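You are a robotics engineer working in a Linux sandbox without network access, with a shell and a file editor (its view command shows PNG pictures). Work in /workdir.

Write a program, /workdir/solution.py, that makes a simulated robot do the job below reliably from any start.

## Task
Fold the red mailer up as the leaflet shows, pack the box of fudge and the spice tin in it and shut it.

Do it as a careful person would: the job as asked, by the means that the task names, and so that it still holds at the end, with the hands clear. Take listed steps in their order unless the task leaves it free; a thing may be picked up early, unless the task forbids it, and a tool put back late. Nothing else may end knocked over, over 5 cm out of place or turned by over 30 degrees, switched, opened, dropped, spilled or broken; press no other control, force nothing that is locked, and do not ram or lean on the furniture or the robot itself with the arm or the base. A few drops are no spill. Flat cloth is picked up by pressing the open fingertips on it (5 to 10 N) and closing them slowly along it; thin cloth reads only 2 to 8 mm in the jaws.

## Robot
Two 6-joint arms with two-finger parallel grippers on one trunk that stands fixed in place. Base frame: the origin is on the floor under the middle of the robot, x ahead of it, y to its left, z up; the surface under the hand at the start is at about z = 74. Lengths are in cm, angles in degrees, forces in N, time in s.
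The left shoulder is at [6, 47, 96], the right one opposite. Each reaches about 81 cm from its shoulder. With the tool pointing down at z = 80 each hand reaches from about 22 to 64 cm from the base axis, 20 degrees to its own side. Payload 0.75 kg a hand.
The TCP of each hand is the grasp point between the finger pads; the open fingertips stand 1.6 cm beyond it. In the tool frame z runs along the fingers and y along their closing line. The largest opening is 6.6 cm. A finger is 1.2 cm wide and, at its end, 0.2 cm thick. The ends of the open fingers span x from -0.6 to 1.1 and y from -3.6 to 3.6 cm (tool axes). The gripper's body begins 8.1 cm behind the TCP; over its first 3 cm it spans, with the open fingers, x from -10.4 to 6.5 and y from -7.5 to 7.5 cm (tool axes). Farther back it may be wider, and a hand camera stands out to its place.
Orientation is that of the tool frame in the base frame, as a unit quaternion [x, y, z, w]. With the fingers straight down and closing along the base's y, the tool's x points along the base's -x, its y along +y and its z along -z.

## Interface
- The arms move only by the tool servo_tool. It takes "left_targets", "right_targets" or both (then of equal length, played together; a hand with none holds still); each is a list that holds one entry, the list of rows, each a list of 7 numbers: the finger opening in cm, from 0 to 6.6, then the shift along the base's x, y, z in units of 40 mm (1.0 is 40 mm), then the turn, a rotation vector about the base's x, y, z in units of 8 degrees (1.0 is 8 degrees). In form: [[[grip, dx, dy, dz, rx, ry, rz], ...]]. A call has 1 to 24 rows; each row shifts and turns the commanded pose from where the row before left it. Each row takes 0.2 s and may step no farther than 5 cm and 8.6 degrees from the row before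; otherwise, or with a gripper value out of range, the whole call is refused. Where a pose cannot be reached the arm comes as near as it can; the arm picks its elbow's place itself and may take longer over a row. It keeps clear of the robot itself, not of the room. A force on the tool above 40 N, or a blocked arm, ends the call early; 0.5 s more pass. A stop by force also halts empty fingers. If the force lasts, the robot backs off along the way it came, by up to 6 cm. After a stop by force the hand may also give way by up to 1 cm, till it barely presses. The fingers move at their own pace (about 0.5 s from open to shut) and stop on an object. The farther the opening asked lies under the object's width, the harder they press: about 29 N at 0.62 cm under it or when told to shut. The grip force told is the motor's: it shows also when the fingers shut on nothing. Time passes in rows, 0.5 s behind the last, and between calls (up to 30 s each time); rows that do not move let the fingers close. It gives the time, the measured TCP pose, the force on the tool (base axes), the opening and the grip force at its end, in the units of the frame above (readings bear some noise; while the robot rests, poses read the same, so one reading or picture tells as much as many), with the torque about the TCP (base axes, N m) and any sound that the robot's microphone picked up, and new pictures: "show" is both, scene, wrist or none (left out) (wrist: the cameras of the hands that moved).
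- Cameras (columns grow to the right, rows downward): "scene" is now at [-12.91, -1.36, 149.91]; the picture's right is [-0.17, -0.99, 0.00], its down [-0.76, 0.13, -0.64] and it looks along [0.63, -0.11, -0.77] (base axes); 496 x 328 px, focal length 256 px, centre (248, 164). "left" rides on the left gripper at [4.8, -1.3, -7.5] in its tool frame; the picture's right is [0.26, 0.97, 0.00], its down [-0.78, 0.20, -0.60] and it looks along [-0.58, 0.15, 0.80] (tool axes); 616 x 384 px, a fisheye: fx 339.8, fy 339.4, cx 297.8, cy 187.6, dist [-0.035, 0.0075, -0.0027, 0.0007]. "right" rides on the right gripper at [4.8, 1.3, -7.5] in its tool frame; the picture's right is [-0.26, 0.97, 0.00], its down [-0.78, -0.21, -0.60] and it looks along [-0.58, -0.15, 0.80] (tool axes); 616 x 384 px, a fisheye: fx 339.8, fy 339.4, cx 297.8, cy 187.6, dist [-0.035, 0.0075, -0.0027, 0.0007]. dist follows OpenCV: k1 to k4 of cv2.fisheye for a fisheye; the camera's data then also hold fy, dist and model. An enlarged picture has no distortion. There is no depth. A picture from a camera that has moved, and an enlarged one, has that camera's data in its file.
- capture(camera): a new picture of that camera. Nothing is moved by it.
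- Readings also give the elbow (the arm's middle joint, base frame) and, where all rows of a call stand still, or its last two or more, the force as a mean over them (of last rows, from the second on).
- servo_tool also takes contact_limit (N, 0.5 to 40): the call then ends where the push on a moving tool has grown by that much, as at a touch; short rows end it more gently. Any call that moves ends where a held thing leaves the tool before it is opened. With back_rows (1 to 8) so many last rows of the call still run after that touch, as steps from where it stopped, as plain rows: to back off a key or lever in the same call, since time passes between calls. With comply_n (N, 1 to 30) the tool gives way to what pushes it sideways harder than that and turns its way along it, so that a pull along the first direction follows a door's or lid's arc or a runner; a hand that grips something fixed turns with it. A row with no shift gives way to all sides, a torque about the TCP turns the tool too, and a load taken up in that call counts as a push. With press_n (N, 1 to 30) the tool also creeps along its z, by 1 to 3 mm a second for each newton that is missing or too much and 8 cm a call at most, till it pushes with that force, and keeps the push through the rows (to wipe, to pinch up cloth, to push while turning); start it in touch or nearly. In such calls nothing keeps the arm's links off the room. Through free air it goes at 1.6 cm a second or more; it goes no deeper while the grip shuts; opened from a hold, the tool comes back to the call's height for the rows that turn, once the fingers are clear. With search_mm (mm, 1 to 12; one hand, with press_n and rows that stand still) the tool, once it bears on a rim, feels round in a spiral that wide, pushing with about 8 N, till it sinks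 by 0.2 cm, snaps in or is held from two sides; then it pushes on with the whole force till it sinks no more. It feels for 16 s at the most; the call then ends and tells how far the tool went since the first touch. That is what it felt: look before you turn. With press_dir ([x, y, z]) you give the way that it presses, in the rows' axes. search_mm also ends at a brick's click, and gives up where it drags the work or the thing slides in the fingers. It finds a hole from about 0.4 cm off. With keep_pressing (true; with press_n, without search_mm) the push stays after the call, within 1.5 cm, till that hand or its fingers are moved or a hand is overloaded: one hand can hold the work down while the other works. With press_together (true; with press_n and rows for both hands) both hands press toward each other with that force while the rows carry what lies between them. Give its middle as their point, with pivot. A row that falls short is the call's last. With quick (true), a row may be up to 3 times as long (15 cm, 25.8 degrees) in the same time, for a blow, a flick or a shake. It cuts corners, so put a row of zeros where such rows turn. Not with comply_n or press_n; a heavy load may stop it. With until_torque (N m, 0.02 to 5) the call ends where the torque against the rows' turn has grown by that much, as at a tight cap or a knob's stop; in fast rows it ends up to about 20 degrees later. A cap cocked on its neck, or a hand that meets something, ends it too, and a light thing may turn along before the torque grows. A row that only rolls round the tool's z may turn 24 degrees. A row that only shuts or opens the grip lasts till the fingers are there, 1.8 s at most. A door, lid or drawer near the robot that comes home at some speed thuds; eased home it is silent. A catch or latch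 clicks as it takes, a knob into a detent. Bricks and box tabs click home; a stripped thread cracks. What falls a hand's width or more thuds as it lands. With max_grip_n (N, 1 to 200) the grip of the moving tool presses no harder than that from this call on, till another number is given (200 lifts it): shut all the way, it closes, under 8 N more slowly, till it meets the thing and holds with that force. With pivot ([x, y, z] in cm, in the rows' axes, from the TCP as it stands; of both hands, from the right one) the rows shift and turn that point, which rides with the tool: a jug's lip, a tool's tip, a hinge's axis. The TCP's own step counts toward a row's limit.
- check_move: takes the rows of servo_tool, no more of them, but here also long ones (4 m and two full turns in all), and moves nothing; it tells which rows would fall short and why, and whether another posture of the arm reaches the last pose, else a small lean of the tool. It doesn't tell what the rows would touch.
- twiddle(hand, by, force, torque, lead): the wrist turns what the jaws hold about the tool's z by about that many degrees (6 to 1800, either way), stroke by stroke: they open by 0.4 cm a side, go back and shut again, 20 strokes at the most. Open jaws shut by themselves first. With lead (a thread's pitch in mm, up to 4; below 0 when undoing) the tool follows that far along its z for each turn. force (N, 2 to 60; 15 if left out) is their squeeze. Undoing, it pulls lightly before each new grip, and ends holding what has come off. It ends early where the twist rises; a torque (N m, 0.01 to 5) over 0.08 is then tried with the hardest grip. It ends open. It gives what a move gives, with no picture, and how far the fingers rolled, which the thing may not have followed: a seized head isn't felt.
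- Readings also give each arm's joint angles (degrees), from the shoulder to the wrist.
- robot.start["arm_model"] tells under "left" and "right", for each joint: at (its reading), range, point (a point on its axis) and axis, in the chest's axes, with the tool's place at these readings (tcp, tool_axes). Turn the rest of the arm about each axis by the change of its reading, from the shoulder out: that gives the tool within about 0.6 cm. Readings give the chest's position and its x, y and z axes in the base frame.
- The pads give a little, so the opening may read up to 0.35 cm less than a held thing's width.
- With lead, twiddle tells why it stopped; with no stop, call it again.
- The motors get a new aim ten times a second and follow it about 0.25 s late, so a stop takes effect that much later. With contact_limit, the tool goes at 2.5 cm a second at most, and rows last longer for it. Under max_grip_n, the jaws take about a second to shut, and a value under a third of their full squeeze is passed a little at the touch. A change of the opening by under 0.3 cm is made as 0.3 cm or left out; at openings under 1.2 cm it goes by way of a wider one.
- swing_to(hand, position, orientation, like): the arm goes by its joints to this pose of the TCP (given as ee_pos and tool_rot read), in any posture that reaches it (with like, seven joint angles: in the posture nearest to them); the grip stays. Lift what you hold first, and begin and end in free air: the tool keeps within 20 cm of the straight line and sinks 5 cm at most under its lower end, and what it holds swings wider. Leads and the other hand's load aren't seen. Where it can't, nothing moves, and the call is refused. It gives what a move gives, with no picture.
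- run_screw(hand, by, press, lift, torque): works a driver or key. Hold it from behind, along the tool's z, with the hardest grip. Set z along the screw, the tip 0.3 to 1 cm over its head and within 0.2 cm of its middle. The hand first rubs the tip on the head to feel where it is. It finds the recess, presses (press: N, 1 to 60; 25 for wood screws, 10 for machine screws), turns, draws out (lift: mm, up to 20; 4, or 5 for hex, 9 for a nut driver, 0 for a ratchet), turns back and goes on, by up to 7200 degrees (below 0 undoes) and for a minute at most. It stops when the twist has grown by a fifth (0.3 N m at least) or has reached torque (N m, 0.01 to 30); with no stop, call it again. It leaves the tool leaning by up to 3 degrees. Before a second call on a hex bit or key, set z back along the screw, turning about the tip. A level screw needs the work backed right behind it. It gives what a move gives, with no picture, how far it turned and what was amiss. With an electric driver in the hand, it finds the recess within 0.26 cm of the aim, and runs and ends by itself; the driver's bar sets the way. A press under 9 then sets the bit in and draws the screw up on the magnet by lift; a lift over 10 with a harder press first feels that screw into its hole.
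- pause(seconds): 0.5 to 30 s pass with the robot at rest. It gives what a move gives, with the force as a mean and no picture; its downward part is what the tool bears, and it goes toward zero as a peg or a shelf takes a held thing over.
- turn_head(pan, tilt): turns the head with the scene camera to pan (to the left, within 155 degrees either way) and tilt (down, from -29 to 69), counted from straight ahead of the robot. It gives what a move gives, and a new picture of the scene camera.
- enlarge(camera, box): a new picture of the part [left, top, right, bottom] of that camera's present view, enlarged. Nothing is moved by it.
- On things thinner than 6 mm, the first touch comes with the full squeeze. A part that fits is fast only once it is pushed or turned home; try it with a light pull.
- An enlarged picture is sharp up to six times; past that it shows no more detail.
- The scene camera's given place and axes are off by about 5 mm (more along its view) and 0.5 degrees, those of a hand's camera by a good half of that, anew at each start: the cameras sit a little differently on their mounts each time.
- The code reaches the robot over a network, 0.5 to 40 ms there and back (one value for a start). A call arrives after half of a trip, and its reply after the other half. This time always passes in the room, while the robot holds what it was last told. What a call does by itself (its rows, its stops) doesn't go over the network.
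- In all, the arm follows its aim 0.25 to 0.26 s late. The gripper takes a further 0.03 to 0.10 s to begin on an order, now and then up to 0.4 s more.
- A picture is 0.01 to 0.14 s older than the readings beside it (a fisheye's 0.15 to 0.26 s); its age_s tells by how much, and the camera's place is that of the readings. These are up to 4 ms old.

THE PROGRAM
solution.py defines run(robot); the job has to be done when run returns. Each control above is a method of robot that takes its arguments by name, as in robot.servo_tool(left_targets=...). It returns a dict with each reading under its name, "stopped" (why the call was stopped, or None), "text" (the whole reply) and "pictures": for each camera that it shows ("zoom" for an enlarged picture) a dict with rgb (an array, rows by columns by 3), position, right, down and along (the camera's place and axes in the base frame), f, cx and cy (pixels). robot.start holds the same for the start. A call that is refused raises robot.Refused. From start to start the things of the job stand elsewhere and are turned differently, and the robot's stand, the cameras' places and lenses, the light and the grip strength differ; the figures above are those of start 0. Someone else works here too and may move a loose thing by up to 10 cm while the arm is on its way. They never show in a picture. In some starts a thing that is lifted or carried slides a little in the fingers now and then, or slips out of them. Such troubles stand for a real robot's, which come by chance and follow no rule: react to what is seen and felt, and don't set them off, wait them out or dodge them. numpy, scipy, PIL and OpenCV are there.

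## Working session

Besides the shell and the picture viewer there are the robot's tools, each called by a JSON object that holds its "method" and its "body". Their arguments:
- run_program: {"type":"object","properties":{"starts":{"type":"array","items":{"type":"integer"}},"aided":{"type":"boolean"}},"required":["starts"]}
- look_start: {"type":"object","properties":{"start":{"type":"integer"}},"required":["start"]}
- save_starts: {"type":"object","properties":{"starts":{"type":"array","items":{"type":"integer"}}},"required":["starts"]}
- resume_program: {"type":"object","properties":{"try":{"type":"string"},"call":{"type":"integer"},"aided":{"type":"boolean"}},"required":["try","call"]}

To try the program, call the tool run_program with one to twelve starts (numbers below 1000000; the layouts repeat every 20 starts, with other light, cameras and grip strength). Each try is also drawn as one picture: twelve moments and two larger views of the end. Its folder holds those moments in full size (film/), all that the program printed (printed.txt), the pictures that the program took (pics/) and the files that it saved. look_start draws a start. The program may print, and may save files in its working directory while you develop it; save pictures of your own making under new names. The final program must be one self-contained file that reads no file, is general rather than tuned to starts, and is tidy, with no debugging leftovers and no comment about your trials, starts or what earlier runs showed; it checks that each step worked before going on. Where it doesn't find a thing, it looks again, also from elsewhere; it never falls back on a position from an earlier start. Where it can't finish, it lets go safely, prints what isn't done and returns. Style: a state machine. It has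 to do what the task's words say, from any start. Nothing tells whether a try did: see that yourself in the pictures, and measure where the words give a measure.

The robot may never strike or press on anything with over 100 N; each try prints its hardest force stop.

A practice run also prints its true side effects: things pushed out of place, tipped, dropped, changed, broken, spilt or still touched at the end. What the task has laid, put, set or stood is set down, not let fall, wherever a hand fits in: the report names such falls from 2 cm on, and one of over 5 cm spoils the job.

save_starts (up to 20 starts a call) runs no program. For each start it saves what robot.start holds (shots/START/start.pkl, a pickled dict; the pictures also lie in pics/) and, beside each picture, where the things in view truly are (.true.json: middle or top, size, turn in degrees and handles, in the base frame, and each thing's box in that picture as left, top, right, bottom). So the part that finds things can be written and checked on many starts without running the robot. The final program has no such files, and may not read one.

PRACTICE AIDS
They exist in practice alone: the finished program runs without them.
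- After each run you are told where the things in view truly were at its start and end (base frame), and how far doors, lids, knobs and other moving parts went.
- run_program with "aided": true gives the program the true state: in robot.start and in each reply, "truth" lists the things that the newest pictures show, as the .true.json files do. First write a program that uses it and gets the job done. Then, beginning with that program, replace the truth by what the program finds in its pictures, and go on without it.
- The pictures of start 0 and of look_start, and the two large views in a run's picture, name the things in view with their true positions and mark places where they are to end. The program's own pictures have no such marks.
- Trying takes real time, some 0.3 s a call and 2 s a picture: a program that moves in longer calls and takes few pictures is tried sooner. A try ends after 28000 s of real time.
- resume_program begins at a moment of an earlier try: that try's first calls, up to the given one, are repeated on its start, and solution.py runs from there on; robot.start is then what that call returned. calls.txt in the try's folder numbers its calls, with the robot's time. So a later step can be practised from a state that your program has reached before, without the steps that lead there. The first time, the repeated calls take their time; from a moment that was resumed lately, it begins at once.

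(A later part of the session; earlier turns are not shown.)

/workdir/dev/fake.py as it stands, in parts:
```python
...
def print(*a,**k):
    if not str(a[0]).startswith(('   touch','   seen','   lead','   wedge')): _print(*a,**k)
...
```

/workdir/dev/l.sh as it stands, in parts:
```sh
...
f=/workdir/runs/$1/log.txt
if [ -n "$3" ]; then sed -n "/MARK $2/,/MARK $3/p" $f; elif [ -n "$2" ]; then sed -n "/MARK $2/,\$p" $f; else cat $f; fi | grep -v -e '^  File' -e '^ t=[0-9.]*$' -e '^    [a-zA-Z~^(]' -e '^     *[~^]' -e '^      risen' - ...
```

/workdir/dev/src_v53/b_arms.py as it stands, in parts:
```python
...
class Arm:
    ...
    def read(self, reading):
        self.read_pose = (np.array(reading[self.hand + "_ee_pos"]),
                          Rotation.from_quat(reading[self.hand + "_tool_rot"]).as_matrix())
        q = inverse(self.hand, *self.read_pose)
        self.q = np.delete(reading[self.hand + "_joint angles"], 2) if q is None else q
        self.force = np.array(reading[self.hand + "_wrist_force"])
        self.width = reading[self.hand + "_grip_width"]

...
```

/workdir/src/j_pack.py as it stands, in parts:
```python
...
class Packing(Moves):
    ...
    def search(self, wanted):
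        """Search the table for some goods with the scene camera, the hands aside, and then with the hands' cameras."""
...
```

```bash
cd /workdir; W=260 dev/l.sh 053_start158 left_side | head -48; sed -n '/def pinch_back_ears/,$p' src/i_fold.py
```

```text
#### MARK left_side t 580.4 call 358 wall 1447 cpu 16 (35.5 6.1 -95.3)
ears pinched t=598.4 | l (43.37 13.92 3.14) F(5 -6 1) g0.18 | r (41.89 -3.26 2.77) F(-1 -1 -0) g0.18 || M=(35.5, 6, 74.2, -95, 0) | back ear L 90.1 | back ear R 89.9
back wall t=601.9 | l (41.27 14.17 3.63) F(2 -1 2) g0.18 | r (39.74 -3.03 3.41) F(3 2 -2) g0.18 || M=(35.2, 6, 74.2, -96, 0) | back 36.4
   look  35.30 5.96 -95.6 moved -0.16 -0.16 -0.4 n=[232]  ERR 0.10 -0.04 0.4 back 36/36.4
carried t=604.4 | l (40.30 15.32 3.66) F(2 -2 0) g0.18 | r (41.79 -1.96 3.40) F(-2 -4 0) g0.18 || M=(35.7, 6.2, 74.2, -86, 0) | back 35.5 | back ear L 90.9 | back ear R 89.3
   look  35.65 6.16 -85.0 moved -0.35 0.16 -0.0 n=[205]  ERR 0.05 -0.04 -0.0 back 36/34.5 || M=(35.6, 6.2, 74.2, -85, 1) | back 34.5
ears pinched t=615.2 | l (41.19 15.31 4.28) F(6 -4 -0) g0.18 | r (41.98 -1.91 3.40) F(-1 -1 1) g0.18 || M=(35.7, 6.1, 74.2, -85, 1) | back ear L 89.8 | back ear R 90.2
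astride t=632.9 | l (41.24 15.42 4.51) F(2 -0 -1) g0.18 | r (37.94 -1.62 0.49) F(-3 -2 20) g3.00 || M=(35.7, 6.2, 74.3, -84, 1) | back ear L 88.6 | outer R 1.3
back wall t=637.6 | l (37.82 15.27 3.45) F(6 1 -1) g0.18 || M=(35.7, 6.2, 74.2, -84, 0) | back 87.0 | back ear L 90.5 | outer R 0.0
   look  35.72 6.17 -84.0 moved 0.08 0.01 1.1 n=[203]  ERR 0.02 -0.03 0.0 back 87/87.1 || M=(35.7, 6.2, 74.1, -84, 0)
back wall t=638.8 | l (37.72 15.31 3.32) F(2 5 6) g0.18 | back 89.3
   look  35.73 6.17 -83.9 moved 0.00 0.00 0.0 n=[203]  ERR 0.03 -0.03 0.1 back 89/89.3
clamped t=649.8 | l (37.49 15.23 3.18) F(3 3 6) g0.18 | r (38.49 -1.93 0.46) F(-6 -5 21) g0.18 || M=(35.6, 6.1, 74.1, -84, 0) | back 91.9 | back ear L 89.8 | back ear R 91.1
   look l 35.67 6.32 -83.4 moved -0.06 0.15 0.5 n=[175, 40] (-0.03 -0.24 -0.30) ERR 0.07 0.02 -0.4  || M=(35.6, 6.3, 74.2, -83, 0)
slipped t=674.8 | l (33.16 22.89 4.82) F(-4 4 1) g4.62 | r (38.72 -1.84 0.47) F(-2 -3 17) g0.18 || M=(35.6, 6.2, 74.1, -82, 0) | inner L 33.0 | outer L 7.7 | outer R 0.7 | top L 14.1
   look l 35.66 6.11 -82.4 moved -0.01 -0.21 1.0 n=[183, 45] (0.09 -0.09 0.10) ERR 0.06 -0.09 -0.4 inner L 13/12.4 || M=(35.6, 6.2, 74.2, -82, 1) | inner L 12.4 | outer L -1.0 | top L 0.4
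   look l 35.66 6.11 -82.4 moved 0.00 0.00 -0.0 n=[180, 43] (0.14 -0.04 -0.38) ERR 0.06 -0.09 -0.4 inner L 13/12.4
lifted t=690.7 | l (32.78 23.18 4.09) F(-1 2 -2) g4.62 || M=(35.6, 6.2, 74.2, -82, 0) | inner L 30.4 | outer L 7.3 | top L 12.0
upright t=697.8 | l (34.67 10.03 11.56) F(-2 5 1) g4.62 || M=(35.6, 6.2, 74.4, -82, 2) | inner L 27.5 | lid -0.8 | outer L 87.9 | outer R 1.7 | top L 10.6 | wing L -3.5
raised t=704.5 | l (34.39 11.64 9.17) F(-3 4 1) g5.96 | r (38.82 -1.75 0.47) F(-1 -1 19) g0.18 || M=(35.7, 6.2, 74.3, -82, 1) | front ear L 89.4 | inner L 16.8 | outer L 89.1 | outer R 0.9 | top L 4.5
top folded t=714.6 | l (34.78 10.14 7.04) F(0 -0 9) g5.92 || M=(35.7, 6.2, 74.1, -82, 0) | back ear L 93.7 | front ear L 90.5 | inner L 44.9 | lid -1.5 | top L 73.5 | wing L -1.3
side raised t=718.3 | l (33.72 16.88 16.12) F(-0 -2 -2) g5.96 || M=(35.7, 6.2, 74.2, -82, 0) | inner L 23.3 | top L 40.7
down t=731.3 | l (34.45 13.07 1.12) F(-2 8 6) g4.11 || M=(35.7, 6.3, 74.1, -82, 0) | back 91.3 | inner L 81.9 | outer L 90.1 | top L 67.8
rolled t=741.8 | l (34.34 14.42 1.04) F(1 0 -3) g1.04 | r (38.95 -1.76 0.51) F(1 -1 20) g0.18 || M=(35.8, 6.2, 74.4, -82, 2) | back ear L 89.5 | back ear R 92.0 | front ear L 89.5 | inner L 111.0 | outer R 1.8
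squeezed t=746.3 | l (34.64 14.36 2.77) F(-1 4 -3) g0.93 || M=(35.9, 6.2, 74.5, -83, 3) | inner L 114.3 | outer R 2.5 | top L 65.6
dragged t=748.4 | l (34.73 14.54 1.58) F(-2 5 12) g0.93 || M=(35.9, 6.2, 74.1, -83, 0) | outer R 0.8
squeezed t=753.3 | l (34.99 14.41 2.77) F(-2 2 1) g0.93 || M=(35.9, 6.2, 74.5, -83, 2) | outer R 2.1
dragged t=755.5 | l (35.13 14.55 1.81) F(-2 4 17) g0.96 || M=(35.9, 6.2, 74.1, -83, 0) | outer R 0.8
squeezed t=760.0 | l (35.34 14.41 3.09) F(-0 1 1) g1.04 || M=(35.9, 6.2, 74.5, -83, 2) | outer R 2.1 | top L 64.8
dragged t=762.5 | l (35.47 14.60 1.75) F(-1 4 15) g1.00 || M=(35.9, 6.2, 74.1, -83, 0) | outer R 0.8 | top L 65.4
squeezed t=767.5 | l (35.65 14.39 3.74) F(1 -2 0) g1.15 || M=(35.9, 6.2, 74.5, -83, 3) | outer R 2.6 | top L 63.1
foot squeezed t=773.0 | l (34.58 14.52 1.37) F(3 -1 -2) g0.85 || M=(35.9, 6.1, 74.2, -82, 0) | outer R 0.7 | top L 65.4
squeezed t=777.7 | l (34.81 14.23 3.74) F(1 -1 0) g1.04 || M=(35.9, 6.1, 74.7, -82, 4) | inner L 116.5 | outer R 3.6 | top L 63.1
dragged t=781.1 | l (34.85 14.57 1.39) F(2 -1 8) g0.96 || M=(35.9, 6.2, 74.1, -82, 0) | inner L 115.3 | outer R 0.8 | top L 64.5
squeezed t=785.8 | l (35.06 14.43 2.75) F(1 0 1) g0.96 || M=(35.9, 6.2, 74.4, -82, 2) | back 90.6 | inner L 115.9 | outer R 1.7 | top L 63.9
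dragged t=788.0 | l (35.19 14.56 1.81) F(-2 6 18) g0.96 || M=(35.9, 6.2, 74.1, -82, 0) | inner L 115.3 | outer R 0.8 | top L 64.5
squeezed t=793.1 | l (35.38 14.36 4.10) F(-1 -1 -0) g1.07 || M=(35.9, 6.2, 74.5, -83, 2) | inner L 117.3 | outer R 2.2 | top L 61.1
dragged t=796.8 | l (35.55 14.58 1.81) F(2 1 15) g1.11 || M=(35.9, 6.2, 74.1, -83, 0) | inner L 113.1 | outer R 0.8 | top L 65.6
squeezed t=802.1 | l (35.67 14.43 4.41) F(0 -2 0) g1.11 || M=(35.9, 6.2, 74.4, -83, 2) | inner L 117.0 | outer R 1.8 | top L 60.4
dragged t=805.4 | l (36.01 14.59 2.29) F(-2 4 22) g1.29 || M=(35.9, 6.2, 74.1, -83, 0) | inner L 110.9 | outer R 0.8 | top L 65.6
squeezed t=810.8 | l (36.23 14.47 4.48) F(1 -1 -5) g1.22 || M=(36, 6.2, 74.4, -83, 2) | inner L 115.8 | outer R 1.9 | top L 58.9
foot squeezed t=816.5 | l (34.39 14.50 1.08) F(4 -4 -1) g0.85 || M=(35.9, 6.2, 74.2, -82, 0) | inner L 114.8 | outer R 0.7 | top L 65.1
Trouble at 'fold the back wall and the left wall': the tabs of the left wall did not click.
   at left_side > seat_wall
trouble t=816.5
   look  35.56 5.34 -83.5 moved -0.11 -0.78 -1.0 n=[236]  ERR 0.06 -0.06 -0.5 front 94/?, back ear L 73/89.1, front ear L 93/88.9, outer L 49/51.2, top L 58/40.9, inner L 46/70.3 || M=(35.5, 5.4, 74.1, -83, 0) | back ear R 90.8 | inner L 70.3 | outer L 51.2 | 
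#### MARK left_side t 837.7 call 496 wall 2213 cpu 19 (35.6 5.3 -83.5)
   look  35.51 5.37 -83.5 moved -0.05 0.03 -0.0 n=[313]  ERR 0.01 -0.03 -0.5 back 45/?
    def pinch_back_ears(self, pinches):
        """pinches: for each side, the spot and the hand's lean."""
        poses = {HAND_OF[side]: back_ear_pinch(self.mailer, side, *pinch) for side, pinch in pinches.items()}
        self.come_down({hand: moved(pose, -0.6 * MIRROR[hand] * self.mailer.axes[:, 0], 3.2) for hand, pose in poses.items()}, above=0.0, height=84.0)
        self.rig.follow({hand: through([self.rig[hand].target, pose], 0.2) for hand, pose in poses.items()}, settle=3, max_grip_n=200)
        self.note("ears pinched")
        for side in pinches:
            self.check_pinch(HAND_OF[side], "the back ear", 1)
            self.expect({"back ear " + side: 90.0})

    def turn_back_wall(self, hands, goal, within, limit):
        """Turn the back wall up by pinched ears until it is seen at an angle; the table keeps the base from turning along."""
        m, turned = self.mailer, 0.0
        poses = {hand: self.rig[hand].target for hand in hands}
        for _ in range(4):
            lack = goal - self.mailer.angles["back"]
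            if abs(lack) < within:
                return
            step = min(lack, limit - turned)
            angles = turned + np.linspace(0, step, 2 + int(abs(step) / 3))[1:]
            self.rig.follow({hand: [round_back_crease(m, pose, angle) for angle in angles] for hand, pose in poses.items()}, settle=1)
            turned += step
            self.expect({"back": goal - 1})
            self.note("back wall")
            self.look(loose={"back": 6})
        if abs(goal - self.mailer.angles["back"]) > 3 * within:
            raise Trouble("could not raise the back wall")

    def clamp_ears(self):
        """From astride them, clamp the right ears: that holds the mailer and its back wall."""
        m, arm = self.mailer, self.rig["right"]
        self.push_down("right", 3)
        self.rig.line("right", moved(arm.pose, 0.8 * UP), astride(m, "R", 1.2, 1.2), astride(m, "R", 0.8, 1.2), step=0.4, free=True)
        self.clamp("right")
        self.check_pinch("right", "the ears", 1)
        self.expect({"back ear R": 90.0, "front ear R": 90.0})

    def raise_side(self, side):
        """Bend a side up against the ears and fold the strip at its top over, so that both creases set."""
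        hand, fold = HAND_OF[side], SIDE_WALLS[side]
        self.pry(hand, fold)
        self.get_under(hand, fold, 40)
        m = self.mailer
        steps = ((78, 7, 26, 1.5), (68, 4, 19, 1.5), (66, 4, 18, 3.3), (66, 4, 18, 5.1), (78, 5, 19, 5.1), (90, 7, 22, 5.1))
        back = ((88, 88, 24, 0), (82, 76, 20, 0), (76, 66, 18, 0), (70, 58, 16, 0), (62, 52, 15, 0), (54, 50, 14, 0), (48, 48, 13, 0.8))
        with self.below(hand, fold):
            self.rig.follow({hand: [side_push(m, side, a, 10, 35, np.interp(a, [3, 45], [1.0, 1.5])) for a in np.arange(3, 88, 3)]})
            self.note("upright")
            self.rig.line(hand, *[side_push(m, side, *step, 0.0, WIDE) for step in steps], step=0.5)
            self.note("raised")
            self.rig.follow({hand: [side_push(m, side, 92, top, 34, 5.1, -0.15, WIDE) for top in np.arange(12, 103, 5)]})
            self.rig.call("pause", seconds=5)
            self.note("top folded")
            self.rig.follow({hand: [side_push(m, side, *angles, 5.1, gap, WIDE) for *angles, gap in back]}, free=True)
        self.rise(hand, height=90.0)
        self.expect({"outer " + side: 88.0, "top " + side: 45.0, "inner " + side: 18.0, "front ear " + side: 93.0, "back ear " + side: 93.0})
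        self.note("side raised")

    def roll_side(self, side):
        """Push a creased side upright and roll its inner wall over the ears."""
        m, hand = self.mailer, HAND_OF[side]
        self.come_down({hand: side_roll(m, side, 50, 50, 15, 3.0, 18, OPEN, 2.5)}, above=0.0, height=88.0)
        self.rig.line(hand, *[side_roll(m, side, *angles, 3.0, 18, OPEN, 0.3) for angles in ((50, 50, 15), (65, 54, 18), (78, 58, 21), (91, 62, 23))], step=0.5)
        steps = ((70, 25, 3.0, 18), (86, 32, 3.3, 16), (93, 41, 4.0, 12), (95, 50, 5.2, 6))
        self.rig.line(hand, *[side_roll(m, side, 91, *step) for step in steps], side_foot(m, side, 4.2), step=0.4)
        self.note("down")
        self.touch(hand, wedged=True)
        for opening in (2.6, 1.8, 1.2):
            self.rig.line(hand, side_foot(m, side, opening), step=0.1)
        self.note("rolled")

    def seat_wall(self, side, heard):
        """Drag a rolled inner wall down between the pads till its tabs click; heard counts the clicks before the roll.

        A wall that stays thick has its tabs caught on the base short of their slots, and is squeezed at its foot.
        """
        hand = HAND_OF[side]
        rig, arm = self.rig, self.rig[hand]
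        for squeeze, height in ((9, 2.4), (12, 2.4), (12, 2.8), (16, 3.4), (7, 3.4), (12, 2.4), (12, 3.8), (16, 4.2), (16, 4.2)):
            if rig.clicks > heard:
                break
            loose = arm.width + 0.5
            rig.line(hand, moved(arm.pose, 0, loose), moved(arm.pose, (TABLE + height - arm.tips[2]) * UP, loose), step=0.4)
            rig.follow({hand: [moved(arm.target, 0, SHUT)]}, settle=6, max_grip_n=squeeze)
            self.note("squeezed")
            if arm.width > 1.12:
                rig.line(hand, moved(arm.pose, 0, arm.width + 0.5), side_foot(self.mailer, side, arm.width + 0.5), step=0.4)
                rig.follow({hand: [moved(side_foot(self.mailer, side, 1.0), 0, SHUT)]}, settle=8, max_grip_n=200)
                self.note("foot squeezed")
            else:
                rig.line(hand, moved(arm.target, (height - 0.4) * (0.2 * toward_shoulder(hand, arm.tips) - UP)), step=0.3)
                self.note("dragged")
        if rig.clicks == heard:
            raise Trouble(f"the tabs of the {hand} wall did not click")
        self.expect({f"{name} {side}": 90.0 for name in ("outer", "top", "inner", "front ear", "back ear")} | {"front": 89.0, "back": 89.0})
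```

```bash
cd /workdir; cat > dev/seats.py <<'E'
import sys,re,glob,numpy as np
for d in sorted(sum((glob.glob(f'/workdir/runs/{a}*') for a in sys.argv[1:]),[])):
    try: L=open(d+'/log.txt').read().split('\n')
    except OSError: continue
    o={'L':'','R':''}; st={}; P={}; s='L'
    for l in L:
        if 'MARK right_side' in l: s='R'
        for k,v in re.findall(r'\| ([a-z]+(?: ear)?(?: [LR])?) (-?[\d.]+)(?= |$)',l): st[k]=float(v)
        for h,p,F,g in re.findall(r'\| ([lr]) \(([^)]*)\) e\([^)]*\) F\(([^)]*)\) g([\d.]+)',l): P[h]=(np.array(p.split(),float),F,g)
        m=re.search(r'M=\(([^)]*)\)',l)
        if m: M=np.array(m.group(1).split(','),float)
        if l.startswith(('rolled ','squeezed','dragged','foot sq')):
            h=s.lower(); a=np.radians(M[3]); p=P[h][0]-[M[0],M[1],0]; u=p[0]*np.cos(a)+p[1]*np.sin(a); v=-p[0]*np.sin(a)+p[1]*np.cos(a)
            t,i,ou=st['top '+s],st['inner '+s],st['outer '+s]
            if l[0]=='r': o[s]+=f" [fr{st['front']:.0f} bk{st['back']:.0f} u{abs(u):.1f} v{v:.1f} z{p[2]:.1f}]"
            o[s]+=f" {l[0]}:{t:.0f}/{t+i+ou-270:.1f}"+(f"({P[h][2][1:]})" if l[0] in 'rs' else f"F{P[h][1].split()[2]}")
    for s in 'LR':
        if o[s]: print(d.split('start')[-1],s,o[s][:190])
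E
python3 dev/seats.py 053 052
```

```text
121 L  [fr86 bk90 u8.1 v-0.6 z1.0] r:70/-3.7(.26) s:69/-1.6(.01) d:69/-1.6F12 s:71/0.3(.92) d:80/0.6F16
121 R  [fr88 bk90 u8.7 v-0.9 z1.0] r:80/-1.1(.20)
122 L  [fr83 bk89 u7.9 v-0.7 z0.7] r:71/-6.2(.39) s:69/-4.7(.23) f:69/0.1F2 s:76/0.0(.90) d:80/0.7F19
122 R  [fr88 bk89 u8.6 v-0.8 z0.2] r:70/-4.9(.34) s:72/-0.3(.84) d:75/-0.2F22 s:78/-0.1(.88) d:80/-0.1F21
123 L  [fr85 bk89 u7.9 v-0.0 z1.2] r:70/-2.7(.18) s:70/-0.3(.91) d:80/0.7F21
123 R  [fr88 bk88 u8.7 v-0.2 z0.4] r:71/-5.7(.44) s:80/-0.1(.87) d:80/-0.1F12
125 L  [fr86 bk90 u8.1 v-1.3 z1.1] r:70/-4.4(.32) s:70/-2.5(.11) d:70/-2.5F11 s:71/-0.2(.90) d:80/0.0F26
125 R  [fr88 bk89 u8.4 v-1.3 z0.4] r:70/-3.5(.32) s:81/0.7(.90) d:81/0.7F14
126 L  [fr86 bk91 u8.5 v-0.4 z0.6] r:71/-5.5(.40) s:70/-4.8(.22) f:71/-0.3F-2 s:71/-0.3(.86) d:80/0.0F13
126 R  [fr88 bk90 u8.3 v-0.8 z0.5] r:71/-5.4(.40) s:74/-0.3(.86) d:80/-0.1F13
127 L  [fr85 bk90 u7.9 v0.2 z0.7] r:70/-2.2(.15) s:70/-1.2(.01) d:69/-1.4F14 s:71/0.8(.90) d:80/0.7F21
127 R  [fr88 bk89 u8.8 v-0.1 z0.6] r:70/-3.7(.30) s:79/0.6(.90) d:81/0.6F12
129 L  [fr86 bk90 u8.4 v-0.6 z0.6] r:70/-3.8(.28) s:70/-2.2(.04) d:70/-2.2F12 s:71/-0.6(.90) d:80/0.0F19
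129 R  [fr88 bk89 u8.2 v-0.6 z0.7] r:70/-5.1(.33) s:71/-0.3(.87) d:80/-0.1F15
131 L  [fr88 bk89 u8.1 v-0.7 z1.0] r:80/-1.1(.16)
131 R  [fr88 bk88 u8.1 v-0.6 z1.2] r:70/-4.6(.30) s:69/-1.6(.00) d:69/-1.6F13 s:75/-0.1(.86) d:80/0.0F18
134 L  [fr84 bk90 u8.3 v-0.6 z1.0] r:69/-1.6(.21) s:69/-0.6(.91) d:80/0.2F11
134 R  [fr89 bk89 u8.5 v-0.5 z0.9] r:80/-0.9(.20)
135 L  [fr86 bk91 u8.1 v-0.3 z0.6] r:70/-3.6(.29) s:71/0.1(.89) d:80/0.4F10
135 R  [fr88 bk90 u8.8 v-0.2 z0.6] r:70/-4.5(.33) s:72/-0.2(.85) d:80/0.1F17
141 L  [fr84 bk89 u7.9 v-0.7 z0.9] r:78/-0.7(.20) s:80/0.3(.90) d:80/0.3F21
141 R  [fr88 bk88 u8.7 v-0.4 z1.2] r:69/-1.5(.05) s:69/-1.5(.93) d:80/0.3F18
145 L  [fr86 bk90 u8.3 v-1.1 z0.9] r:70/-4.8(.37) s:69/-3.1(.14) f:70/0.5F6 s:71/0.5(.87) d:80/0.7F28
145 R  [fr88 bk89 u8.3 v-0.7 z0.5] r:70/-4.9(.35)
140 L  [fr85 bk90 u7.8 v-0.7 z0.5] r:70/-3.7(.22) s:69/-0.9(.99) d:80/0.7F12
140 R  [fr88 bk90 u8.7 v-0.6 z0.9] r:80/-1.1(.25)
144 L  [fr85 bk91 u8.5 v0.0 z0.6] r:69/-2.0(.17) s:73/0.4(.94) d:80/0.7F24
144 R  [fr88 bk90 u7.9 v-0.4 z0.9] r:69/-1.4(.33) s:69/-1.4(.94) d:69/-1.4F14 s:69/-1.4(.93) d:69/-1.4F18 s:73/0.1(.89) d:81/0.2F16
148 L  [fr88 bk90 u8.7 v-1.1 z0.8] r:80/-1.1(.18)
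148 R  [fr88 bk89 u8.5 v-1.5 z0.9] r:69/-0.8(.18) s:69/-0.8(.96) d:69/-0.8F14 s:80/0.1(.86) d:80/0.1F20
149 L  [fr88 bk91 u8.5 v-0.8 z0.9] r:80/-1.1(.36)
149 R  [fr88 bk90 u8.4 v-1.2 z0.1] r:70/-3.9(.29) s:74/0.1(.90) d:80/0.0F12
150 L  [fr86 bk90 u7.9 v-0.4 z0.6] r:71/-5.6(.45) s:70/-4.6(.22) f:70/-0.5F0 s:71/0.3(.87) d:81/0.0F16
150 R  [fr88 bk89 u8.5 v-0.6 z0.5] r:70/-4.8(.38) s:81/0.0(.88) d:81/0.0F18
152 L  [fr86 bk90 u7.9 v-0.5 z1.1] r:70/-2.7(.14) s:69/-1.3(.96) d:80/0.7F14
152 R  [fr88 bk89 u8.4 v-0.5 z1.1] r:70/-2.7(.30) s:70/-1.6(.99) d:70/-1.6F13 s:74/0.2(.88) d:80/0.4F14
153 L  [fr84 bk90 u8.8 v-1.2 z1.1] r:79/-0.6(.26) s:80/0.2(.94) d:80/0.2F13
153 R  [fr89 bk89 u8.1 v-0.7 z0.8] r:80/-1.2(.21)
154 L  [fr86 bk91 u8.1 v-0.5 z1.1] r:70/-2.3(.12) s:69/-1.8(.02) d:69/-1.8F12 s:71/0.4(.93) d:80/0.1F18
154 R  [fr88 bk90 u8.6 v-0.3 z0.3] r:70/-3.6(.31) s:81/0.7(.86) d:81/0.7F21
157 L  [fr86 bk90 u8.7 v-0.5 z1.0] r:69/-1.5(.09) s:70/0.4(.92) d:80/0.7F12
157 R  [fr88 bk89 u8.2 v-0.9 z1.1] r:80/-1.1(.15)
158 L  [fr86 bk91 u8.3 v-0.3 z1.0] r:68/-1.1(.04) s:66/0.0(.93) d:66/0.0F12 s:66/0.0(.93) d:66/0.0F17 s:65/-0.8(.04) d:65/-0.2F15 s:63/-2.5(.15) f:65/-0.2F-2 s:63/-0.3(.04) d:64/-0.1F8 s:64/-0.1(.
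```

```bash
cd /workdir; ls runs/053_start158/film; grep -n -e "^down" -e "^rolled" -e "^top folded" -e "^side raised" runs/053_start1{58,57,54,50}/log.txt | sed -e 's/ e([-0-9. ]*)//g' -e 's/|| dge.*|| M/M/' -e 's/runs.053_start//' -e 's/log.txt//' | cut -c1-250; sed -n '105,146p' src/f_poses.py; sed -n 1,45p src/c_model.py
```

```text
00_0s.png
01_35s.png
02_101s.png
03_153s.png
04_217s.png
05_438s.png
06_517s.png
07_681s.png
08_838s.png
09_946s.png
10_968s.png
11_975s.png
158/:224:top folded t=714.6 | l (34.78 10.14 7.04) F(0 -0 9) g5.92 || M=(35.7, 6.2, 74.1, -82.0, 0) | back ear L 93.7 | front ear L 90.5 | inner L 44.9 | lid -1.5 | top L 73.5 | wing L -1.3
158/:225:side raised t=718.3 | l (33.72 16.88 16.12) F(-0 -2 -2) g5.96 || M=(35.7, 6.2, 74.2, -82.0, 0) | inner L 23.3 | top L 40.7
158/:226:down t=731.3 | l (34.45 13.07 1.12) F(-2 8 6) g4.11 || M=(35.7, 6.3, 74.1, -82.0, 0) | back 91.3 | inner L 81.9 | outer L 90.1 | top L 67.8
158/:232:rolled t=741.8 | l (34.34 14.42 1.04) F(1 0 -3) g1.04 | r (38.95 -1.76 0.51) F(1 -1 20) g0.18 || M=(35.8, 6.2, 74.4, -82.0, 2) | back ear L 89.5 | back ear R 92.0 | front ear L 89.5 | inner L 111.0 | outer R 1.8
158/:270:top folded t=925.8 | l (30.00 7.61 7.11) F(-0 -4 12) g5.81 || M=(31.4, 4.8, 74.1, -74.0, 0) | back 29.7 | front ear L 108.6 | inner L 82.7 | outer L 58.6 | outer R 0.8 | top L 35.8
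158/:271:side raised t=929.5 | l (28.04 14.39 15.89) F(-1 -0 -2) g5.92 | r (38.91 -1.83 0.96) F(2 -2 20) g0.18 || M=(31.4, 4.8, 74.8, -74.0, 7) | back 36.4 | front ear L 92.8 | inner L 70.3 | lid -0.4 | top L 38.2
157/:229:top folded t=676.0 | l (34.91 9.62 6.96) F(1 -1 7) g5.88 || M=(36.2, 5.5, 74.1, -81.0, 0) | back ear L 94.1 | inner L 30.7 | top L 99.1
157/:230:side raised t=679.7 | l (33.81 16.37 15.96) F(0 1 -2) g5.92 || M=(36.2, 5.5, 74.2, -81.0, 0) | inner L 13.9 | top L 57.1
157/:231:down t=692.5 | l (34.72 12.68 1.13) F(-2 5 5) g4.01 || M=(36.2, 5.6, 74.1, -81.0, 0) | back ear L 91.1 | inner L 52.2 | top L 99.0
157/:237:rolled t=702.5 | l (34.32 13.98 0.99) F(3 -1 -4) g1.09 || M=(36.3, 5.5, 74.4, -80.0, 1) | back ear L 89.5 | inner L 108.7 | outer R 1.4 | top L 69.4
157/:279:top folded t=849.1 | r (36.27 3.91 6.74) F(1 2 5) g5.88 || M=(36.7, 7.6, 74.1, -86.0, 0) | back ear R 89.7 | front ear R 89.7 | inner R 41.0 | outer R 88.7 | top R 98.3
157/:280:side raised t=852.8 | r (36.66 -2.90 15.86) F(-1 1 -2) g5.92 || M=(36.7, 7.6, 74.2, -86.0, 0) | front ear R 87.7 | inner R 20.6 | top R 57.0
157/:281:down t=865.9 | r (36.22 0.83 1.15) F(-3 -7 3) g4.07 || M=(36.7, 7.6, 74.1, -86.0, 0) | front ear R 89.8 | inner R 51.3 | outer R 90.2 | top R 99.2
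157/:288:rolled t=876.5 | l (35.30 16.36 0.27) F(-1 3 21) g0.82 | r (36.68 -0.51 1.11) F(-1 -5 -0) g1.15 || M=(36.9, 7.7, 74.2, -85.0, 0) | front 88.4 | inner R 98.9 | outer R 89.6 | top R 80.4
154/:198:top folded t=618.1 | l (33.76 10.30 6.74) F(1 -1 6) g5.86 | inner L 37.0 | top L 97.7
154/:199:side raised t=621.7 | l (32.72 16.99 15.92) F(0 0 -2) g5.92 || M=(34.6, 6.4, 74.2, -80.0, 0) | inner L 20.7 | top L 56.2
154/:200:down t=634.4 | l (33.26 12.90 1.32) F(-2 2 4) g4.29 || M=(34.6, 6.4, 74.1, -80.0, 0) | inner L 50.5 | top L 97.7
154/:208:rolled t=646.4 | l (33.04 14.34 1.13) F(1 -1 3) g1.12 | r (37.46 -2.04 0.41) F(-2 -1 19) g0.19 || M=(34.8, 6.4, 74.1, -81.0, 0) | inner L 108.4 | outer L 89.8 | top L 69.5
154/:250:top folded t=772.0 | l (33.26 14.80 0.34) F(-3 4 20) g0.83 | r (35.13 2.51 6.73) F(2 1 5) g5.86 || M=(34.9, 6.7, 74.1, -81.0, 0) | back ear R 91.6 | inner R 37.1 | outer R 88.7 | top R 98.3
154/:251:side raised t=775.7 | r (35.90 -4.15 15.85) F(-0 -1 -2) g5.92 | inner R 18.5 | top R 56.8
154/:252:down t=788.5 | r (35.83 -0.54 1.14) F(-2 -5 2) g4.06 | back ear R 90.0 | inner R 51.4 | outer R 90.3 | top R 99.4
154/:254:rolled t=796.7 | r (35.72 -1.98 0.32) F(1 -2 0) g1.31 || M=(34.8, 6.6, 74.2, -82.0, 0) | inner R 106.5 | top R 69.6
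150/:236:top folded t=709.7 | l (34.30 10.20 6.80) F(2 -0 6) g5.90 || M=(35.4, 6.8, 74.1, -80.0, 0) | back ear L 95.2 | front 86.1 | front ear L 90.0 | inner L 34.8 | outer L 89.7 | top L 98.5
150/:237:side raised t=713.3 | l (32.96 16.84 15.98) F(0 1 -2) g5.97 || M=(35.4, 6.8, 74.2, -80.0, 0) | inner L 17.1 | top L 56.5
150/:238:down t=726.0 | l (33.87 13.28 1.07) F(-2 6 5) g4.15 || M=(35.5, 6.8, 74.1, -80.0, 0) | back ear L 90.0 | inner L 50.9 | outer L 90.4 | top L 99.1
150/:240:rolled t=733.2 | l (33.37 14.47 0.61) F(4 -3 -1) g1.45 || M=(35.3, 6.8, 74.2, -79.0, 0) | inner L 104.2 | outer L 89.6 | top L 70.6
150/:290:top folded t=900.8 | r (36.51 7.40 7.24) F(2 5 2) g5.90 | back ear R 89.3 | inner R 31.1 | outer R 88.3 | top R 97.4
150/:291:side raised t=904.4 | r (36.90 0.61 16.11) F(-0 0 -1) g5.97 | inner R 19.5 | top R 56.4
150/:292:down t=917.4 | r (36.60 4.68 1.22) F(-3 -4 2) g4.01 || M=(36.4, 11.9, 74.1, -84.0, 0) | inner R 53.0 | outer R 88.9 | top R 98.1
150/:294:rolled t=925.0 | l (35.31 19.91 0.58) F(-1 1 21) g0.83 | r (36.28 3.18 0.49) F(2 8 3) g1.38 || M=(36.3, 11.7, 74.1, -86.0, 0) | inner R 105.4 | outer R 89.6 | top R 70.2


def astride(m, side, height, opening, inward=0.0):
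    """A finger on each side of the line where a side's ears stand."""
    return tips_at(m.at(SIDES[side] * (8.48 - inward), 1.5, height), frame(m, (0, -18), (1, 0), (0, 1)), opening)


def side_frame(m, side, lean, back=-9.0):
    return frame(m, (SIDES[side] * lean, back), (1, 0), (0, 1))


def side_point(m, side, outer, top, inner, reach, gap=0.0):
    """A point on the outside of a side's inner wall, `reach` from its crease."""
    total = outer + top + inner
    links = ((6.5, outer), (0.69, outer + top), (reach, total), (CARD / 2 + gap, total - 90))
    out, height = sum(length * np.array([cosd(angle), sind(angle)]) for length, angle in links)
    return m.at(SIDES[side] * (8.83 + out), -0.5, CARD / 2 + height)


def side_push(m, side, outer, top, inner, depth, gap=0.0, opening=4.6):
    """The outer finger bears on a side's edge, or on its face once that is steep enough."""
    lean, out = np.interp(outer, [0, 60], [9, 16]), SIDES[side] * m.axes[:, 0]
    R = side_frame(m, side, lean, np.interp(outer, [0, 50], [-3, -9]))
    if outer + top + inner < 90 - lean:
        point = side_point(m, side, outer, top, inner, 6.26) + depth * R[:, 2] + gap * out
    else:
        point = side_point(m, side, outer, top, inner, 6.26 - depth, gap)
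    return tips_at(point, R, opening, out)


def side_roll(m, side, outer, top, inner, reach, lean, opening=None, gap=0.0):
    """The inner finger bears on the inner wall; the other one stays on the outer wall unless an opening is given."""
    point, out = side_point(m, side, outer, top, inner, reach, gap), SIDES[side] * m.axes[:, 0]
    opening = opening or (m.at(SIDES[side] * 9.1, 0) - point) @ out / cosd(lean)
    return tips_at(point, side_frame(m, side, lean), opening, -out)


def side_foot(m, side, opening):
    """Astride a rolled side, the outer pad at its foot."""
    return tips_at(m.at(SIDES[side] * 9.05, -0.5, 0.75), side_frame(m, side, np.interp(opening, [1.8, 4.2], [2, 5])), opening, SIDES[side] * m.axes[:, 0])



# --------------------------------------------------------------------------
# The mailer: panels of the blank in its own axes (u across, v toward the lid)
# --------------------------------------------------------------------------
CARD = 0.28
SIDES = {"L": -1.0, "R": 1.0}
FAR_AWAY = np.array([999.0, 0.0, 0.0])


def build_panels():
    """name: (parent, point on the crease, crease axis, outline)."""

    def both(half):
        return half + [(-u, v) for u, v in half[::-1]]

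    panels = {
        "base": (None, None, None, both([(8.83, -5.4), (8.83, 5.4)])),
        "front": ("base", (0, -5.4), (-1, 0), both([(0.4, -10.85), (0.85, -11.2), (1.1, -11.9), (8.48, -11.9), (8.48, -5.4)])),
        "back": ("base", (0, 5.4), (1, 0), both([(8.48, 5.4), (8.48, 11.9)])),
        "lid": ("back", (0, 11.9), (1, 0), both([(7.75, 11.9), (7.75, 22.38)])),
        "flap": ("lid", (0, 22.38), (1, 0),
                 both([(7.25, 22.38), (7.25, 26.1), (7.05, 27.0), (6.6, 27.65), (5.95, 28.1), (5.1, 28.28)])),
    }
    ear = [(8.48, 5.75), (13.1, 5.75), (13.45, 6.1), (13.45, 10.1), (11.0, 11.55), (8.48, 11.65)]
    wing = [(7.75, 12.2), (8.6, 12.35), (9.7, 12.85), (11.0, 13.85), (12.2, 15.1), (13.3, 16.55), (13.3, 19.8), (7.75, 21.75)]
    for side, s in SIDES.items():
        for name, parent, outline in (
            ("back ear", "back", ear),
            ("front ear", "front", [(u, -v) for u, v in ear]),
            ("outer", "base", [(8.83, -5.52), (15.33, -5.52), (15.33, 5.52), (8.83, 5.52)]),
            ("top", "outer " + side, [(15.33, -5.12), (16.02, -5.12), (16.02, 5.12), (15.33, 5.12)]),
            ("inner", "top " + side, [(16.02, -5.12), (22.28, -4.85), (22.28, 4.85), (16.02, 5.12)]),
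            ("wing", "lid", wing),
        ):
            panels[f"{name} {side}"] = (parent, (s * outline[0][0], 0), (0, -s), [(s * u, v) for u, v in outline])
    return panels


PANELS = build_panels()


def outline_edges(outline):
    """(start, end, outward normal) of each edge of an outline."""
    outline = np.array(outline, float)
    turn = np.sign(cv2.contourArea(outline.astype("f4"), True))
```

```bash
cd /workdir && wc -l src/*.py && cat src/k_lid.py
```

```text
   224 src/a_core.py
   258 src/b_arms.py
   140 src/c_model.py
   228 src/d_calib.py
   229 src/d_sight.py
    92 src/e_eyes.py
   204 src/f_poses.py
   168 src/g_plan.py
   263 src/h_moves.py
   221 src/i_fold.py
   342 src/j_pack.py
   118 src/k_lid.py
   254 src/l_job.py
  2741 total


# --------------------------------------------------------------------------
# Shutting the lid
# --------------------------------------------------------------------------
class Closing(Moves):
    """Moves on the lid, its wings and its flap."""

    def hold_lid(self, side):
        """Pinch the standing lid from the side, over its flat wing."""
        hand = HAND_OF[side]
        ready, near, *hold = wing_sweep(self.mailer, side, ((8.5, 2.5, 5.0), (-2.8, 2.5, 5.0), (-2.8, 0.8, 1.6), (-2.8, 0.0, SHUT)))
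        self.travel({hand: ready})
        self.rig.line(hand, near, step=1.5, free=True)
        self.rig.line(hand, *hold, step=0.5, settle=4, max_grip_n=200)
        self.note("lid held")
        self.check_pinch(hand, "the lid", 1)

    def fold_wing(self, side):
        """Sweep a wing over and pinch it to the lid; the box turns under the push, so the finger follows it by sight."""
        hand, name = HAND_OF[side], "wing " + side
        ready, behind = wing_sweep(self.mailer, side, ((8.0, -2.8, 1.5), WING_SWEEP[0]))
        self.travel({hand: ready})
        self.rig.line(hand, behind, step=1.5, free=True)
        for steps in (WING_SWEEP[1:4], WING_SWEEP[3:5], WING_SWEEP[4:6]):
            self.rig.line(hand, *wing_sweep(self.mailer, side, steps), step=0.8, settle=1)
            self.expect({name: max(self.mailer.angles[name], np.degrees(np.arctan2(*steps[-1][1::-1])))})
            self.note("sweeping")
            self.look(slack=1.2, loose={"lid": 3})
        *rest, pinch = wing_sweep(self.mailer, side, WING_SWEEP[5:])
        self.rig.line(hand, *rest, step=0.8)
        self.rig.line(hand, pinch, step=0.5, settle=3, max_grip_n=200)
        self.note("wing pinched")
        self.check_pinch(hand, "the wing", 2)
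        self.expect({name: 170.0})

    def leave_lid(self, side, *steps):
        self.rig.line(HAND_OF[side], *wing_sweep(self.mailer, side, steps), step=0.9, free=True)
        self.expect({"wing " + side: min(self.mailer.angles["wing " + side], 94.0)})
        self.note("lid left")

    def fold_flap(self):
        """With the lid held: sweep the flap over and keep it and the lid in a wedge."""
        beside, *sweep = flap_sweep(self.mailer)
        self.travel({"left": beside})
        self.rig.line("left", sweep[0], step=1.5, free=True)
        wide, snug = (wedge(self.mailer, 0.0, slack=slack) for slack in (2.0, 0.0))
        for part in (sweep[:4], sweep[3:5], sweep[4:], [sweep[-1], wide]):
            self.rig.follow({"left": through(part, 0.8)}, settle=1)
        self.rig.line("left", snug, step=0.25, settle=1)
        self.expect({"flap": FLAP_ANGLE - 3})
        self.note("flap")
        print("   wedge lag", f1(self.rig["left"].pose[0] - snug[0], 2))  # dev
        if self.rig["left"].pose[0][2] > snug[0][2] + 0.6:
            raise Trouble("the flap did not fold far enough")

    def hold_wall_top(self):
        self.come_down({"right": wall_top(self.mailer)}, above=1.5)
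        self.look("right")
        self.rig.line("right", moved(wall_top(self.mailer), 0.5 * UP), step=0.5, free=True)
        self.rig.press("right", 4)
        self.rig.press("right", 15, keep_pressing=True)
        self.note("wall top held")

    def tuck_flap(self):
        """Lower the lid in the wedge till the flap is behind the front wall; returns by how much the command leads the hand."""
        m, lead = self.mailer, np.zeros(3)
        self.rig.follow({"left": [wedge(m, angle) for angle in range(4, 41, 4)]})
        for flap in FLAP_ANGLE + np.array([0, 4, 8]):
            for angles in (range(42, 49, 3), range(51, 59, 2), range(59, TUCKED + 1, 2)):
                self.rig.follow({"left": [moved(wedge(m, angle, flap), lead) for angle in angles]}, settle=1)
                lead = self.rig.insist("left", wedge(m, angles[-1], flap), lead)
                print("   lead", f1(lead, 2))  # dev
                self.note("lowering")
            if self.rig["left"].pose[0][2] < wedge(m, TUCKED, flap)[0][2] + 0.9:
                return lead
            self.rig.follow({"left": [wedge(m, angle, flap) for angle in range(TUCKED - 3, 39, -3)]})
            lead = np.zeros(3)
        self.rig.follow({"left": [wedge(m, angle) for angle in range(36, -25, -4)]})
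        self.expect({"lid": 3.0, "flap": 65.0})
        raise Trouble("something keeps the lid from going down")

    def lower_lid(self):
        """Tuck the flap in, let it go, and push the lid on down with the rear fingertip."""
        m, lead = self.mailer, self.tuck_flap()
        for steps in (((TUCKED, 5.5, -12, 5.6), (TUCKED + 3, 6.0, -6)), ((80, 6.4, 0), (88, 6.8, 6))):
            self.rig.line("left", *[moved(on_lid(m, *step), lead * UP) for step in steps], step=0.5)
            self.note("shutting")
        self.rise("left", height=TABLE + 10.5)
        self.expect({"lid": 85.0, "flap": 92.0, "wing L": 90.0, "wing R": 90.0})

    def press_lid(self):
        """Press the lid home near its front edge."""
        arm = self.rig["left"]
        self.come_down({"left": lid_front(self.mailer)}, above=2.2, height=85.0)
        self.rig.line("left", moved(arm.target, -2.0 * UP), step=0.3)
        self.push_down("left", 6)
        self.push_down("left", 14, rows=10)
        self.rig.call("pause", seconds=15)
        self.note("pressed")
        self.let_go("left")
        self.expect({"lid": 90.0, "flap": 90.0})

    def see_lid(self):
        """Find the lid's angle from the white frame printed on it; a lid that hides the frame counts as half open."""
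        camera = self.eyes.zoom(self.mailer.at(0, 0, 5), 14)
        u, v = np.meshgrid(np.arange(-8.4, 8.45, 0.1), np.arange(-6.0, 6.05, 0.1))
        off_line = np.maximum(np.abs(u) - 6.68, np.abs(v) - 4.29)[12:-12, 12:-12].astype("f4")

        def likeness(angle, turn):
            R, t = self.mailer.changed((0, 0, turn), {"back": 90.0, "lid": angle}).panel_poses()["lid"]
            rgb = np.nan_to_num(sample(camera["image"], project(camera, np.dstack([u, v + 17.14, 0 * u - CARD / 2]) @ R.T + t)))
            return np.nan_to_num(cv2.matchTemplate(rgb[..., 1] / (rgb[..., 0] + 1), np.exp(-(off_line / 0.15) ** 2), cv2.TM_CCOEFF_NORMED,
                                                   mask=(np.abs(off_line) < 0.55).astype("f4")), posinf=0).max()

        score, angle = max((likeness(angle, turn), angle) for angle in range(96, 50, -2) for turn in (-2, -1, 0, 1, 2))
        self.expect({"lid": float(angle) if score > 0.5 else 45.0})
        self.note(f"lid seen {angle} {score:.2f}")
```

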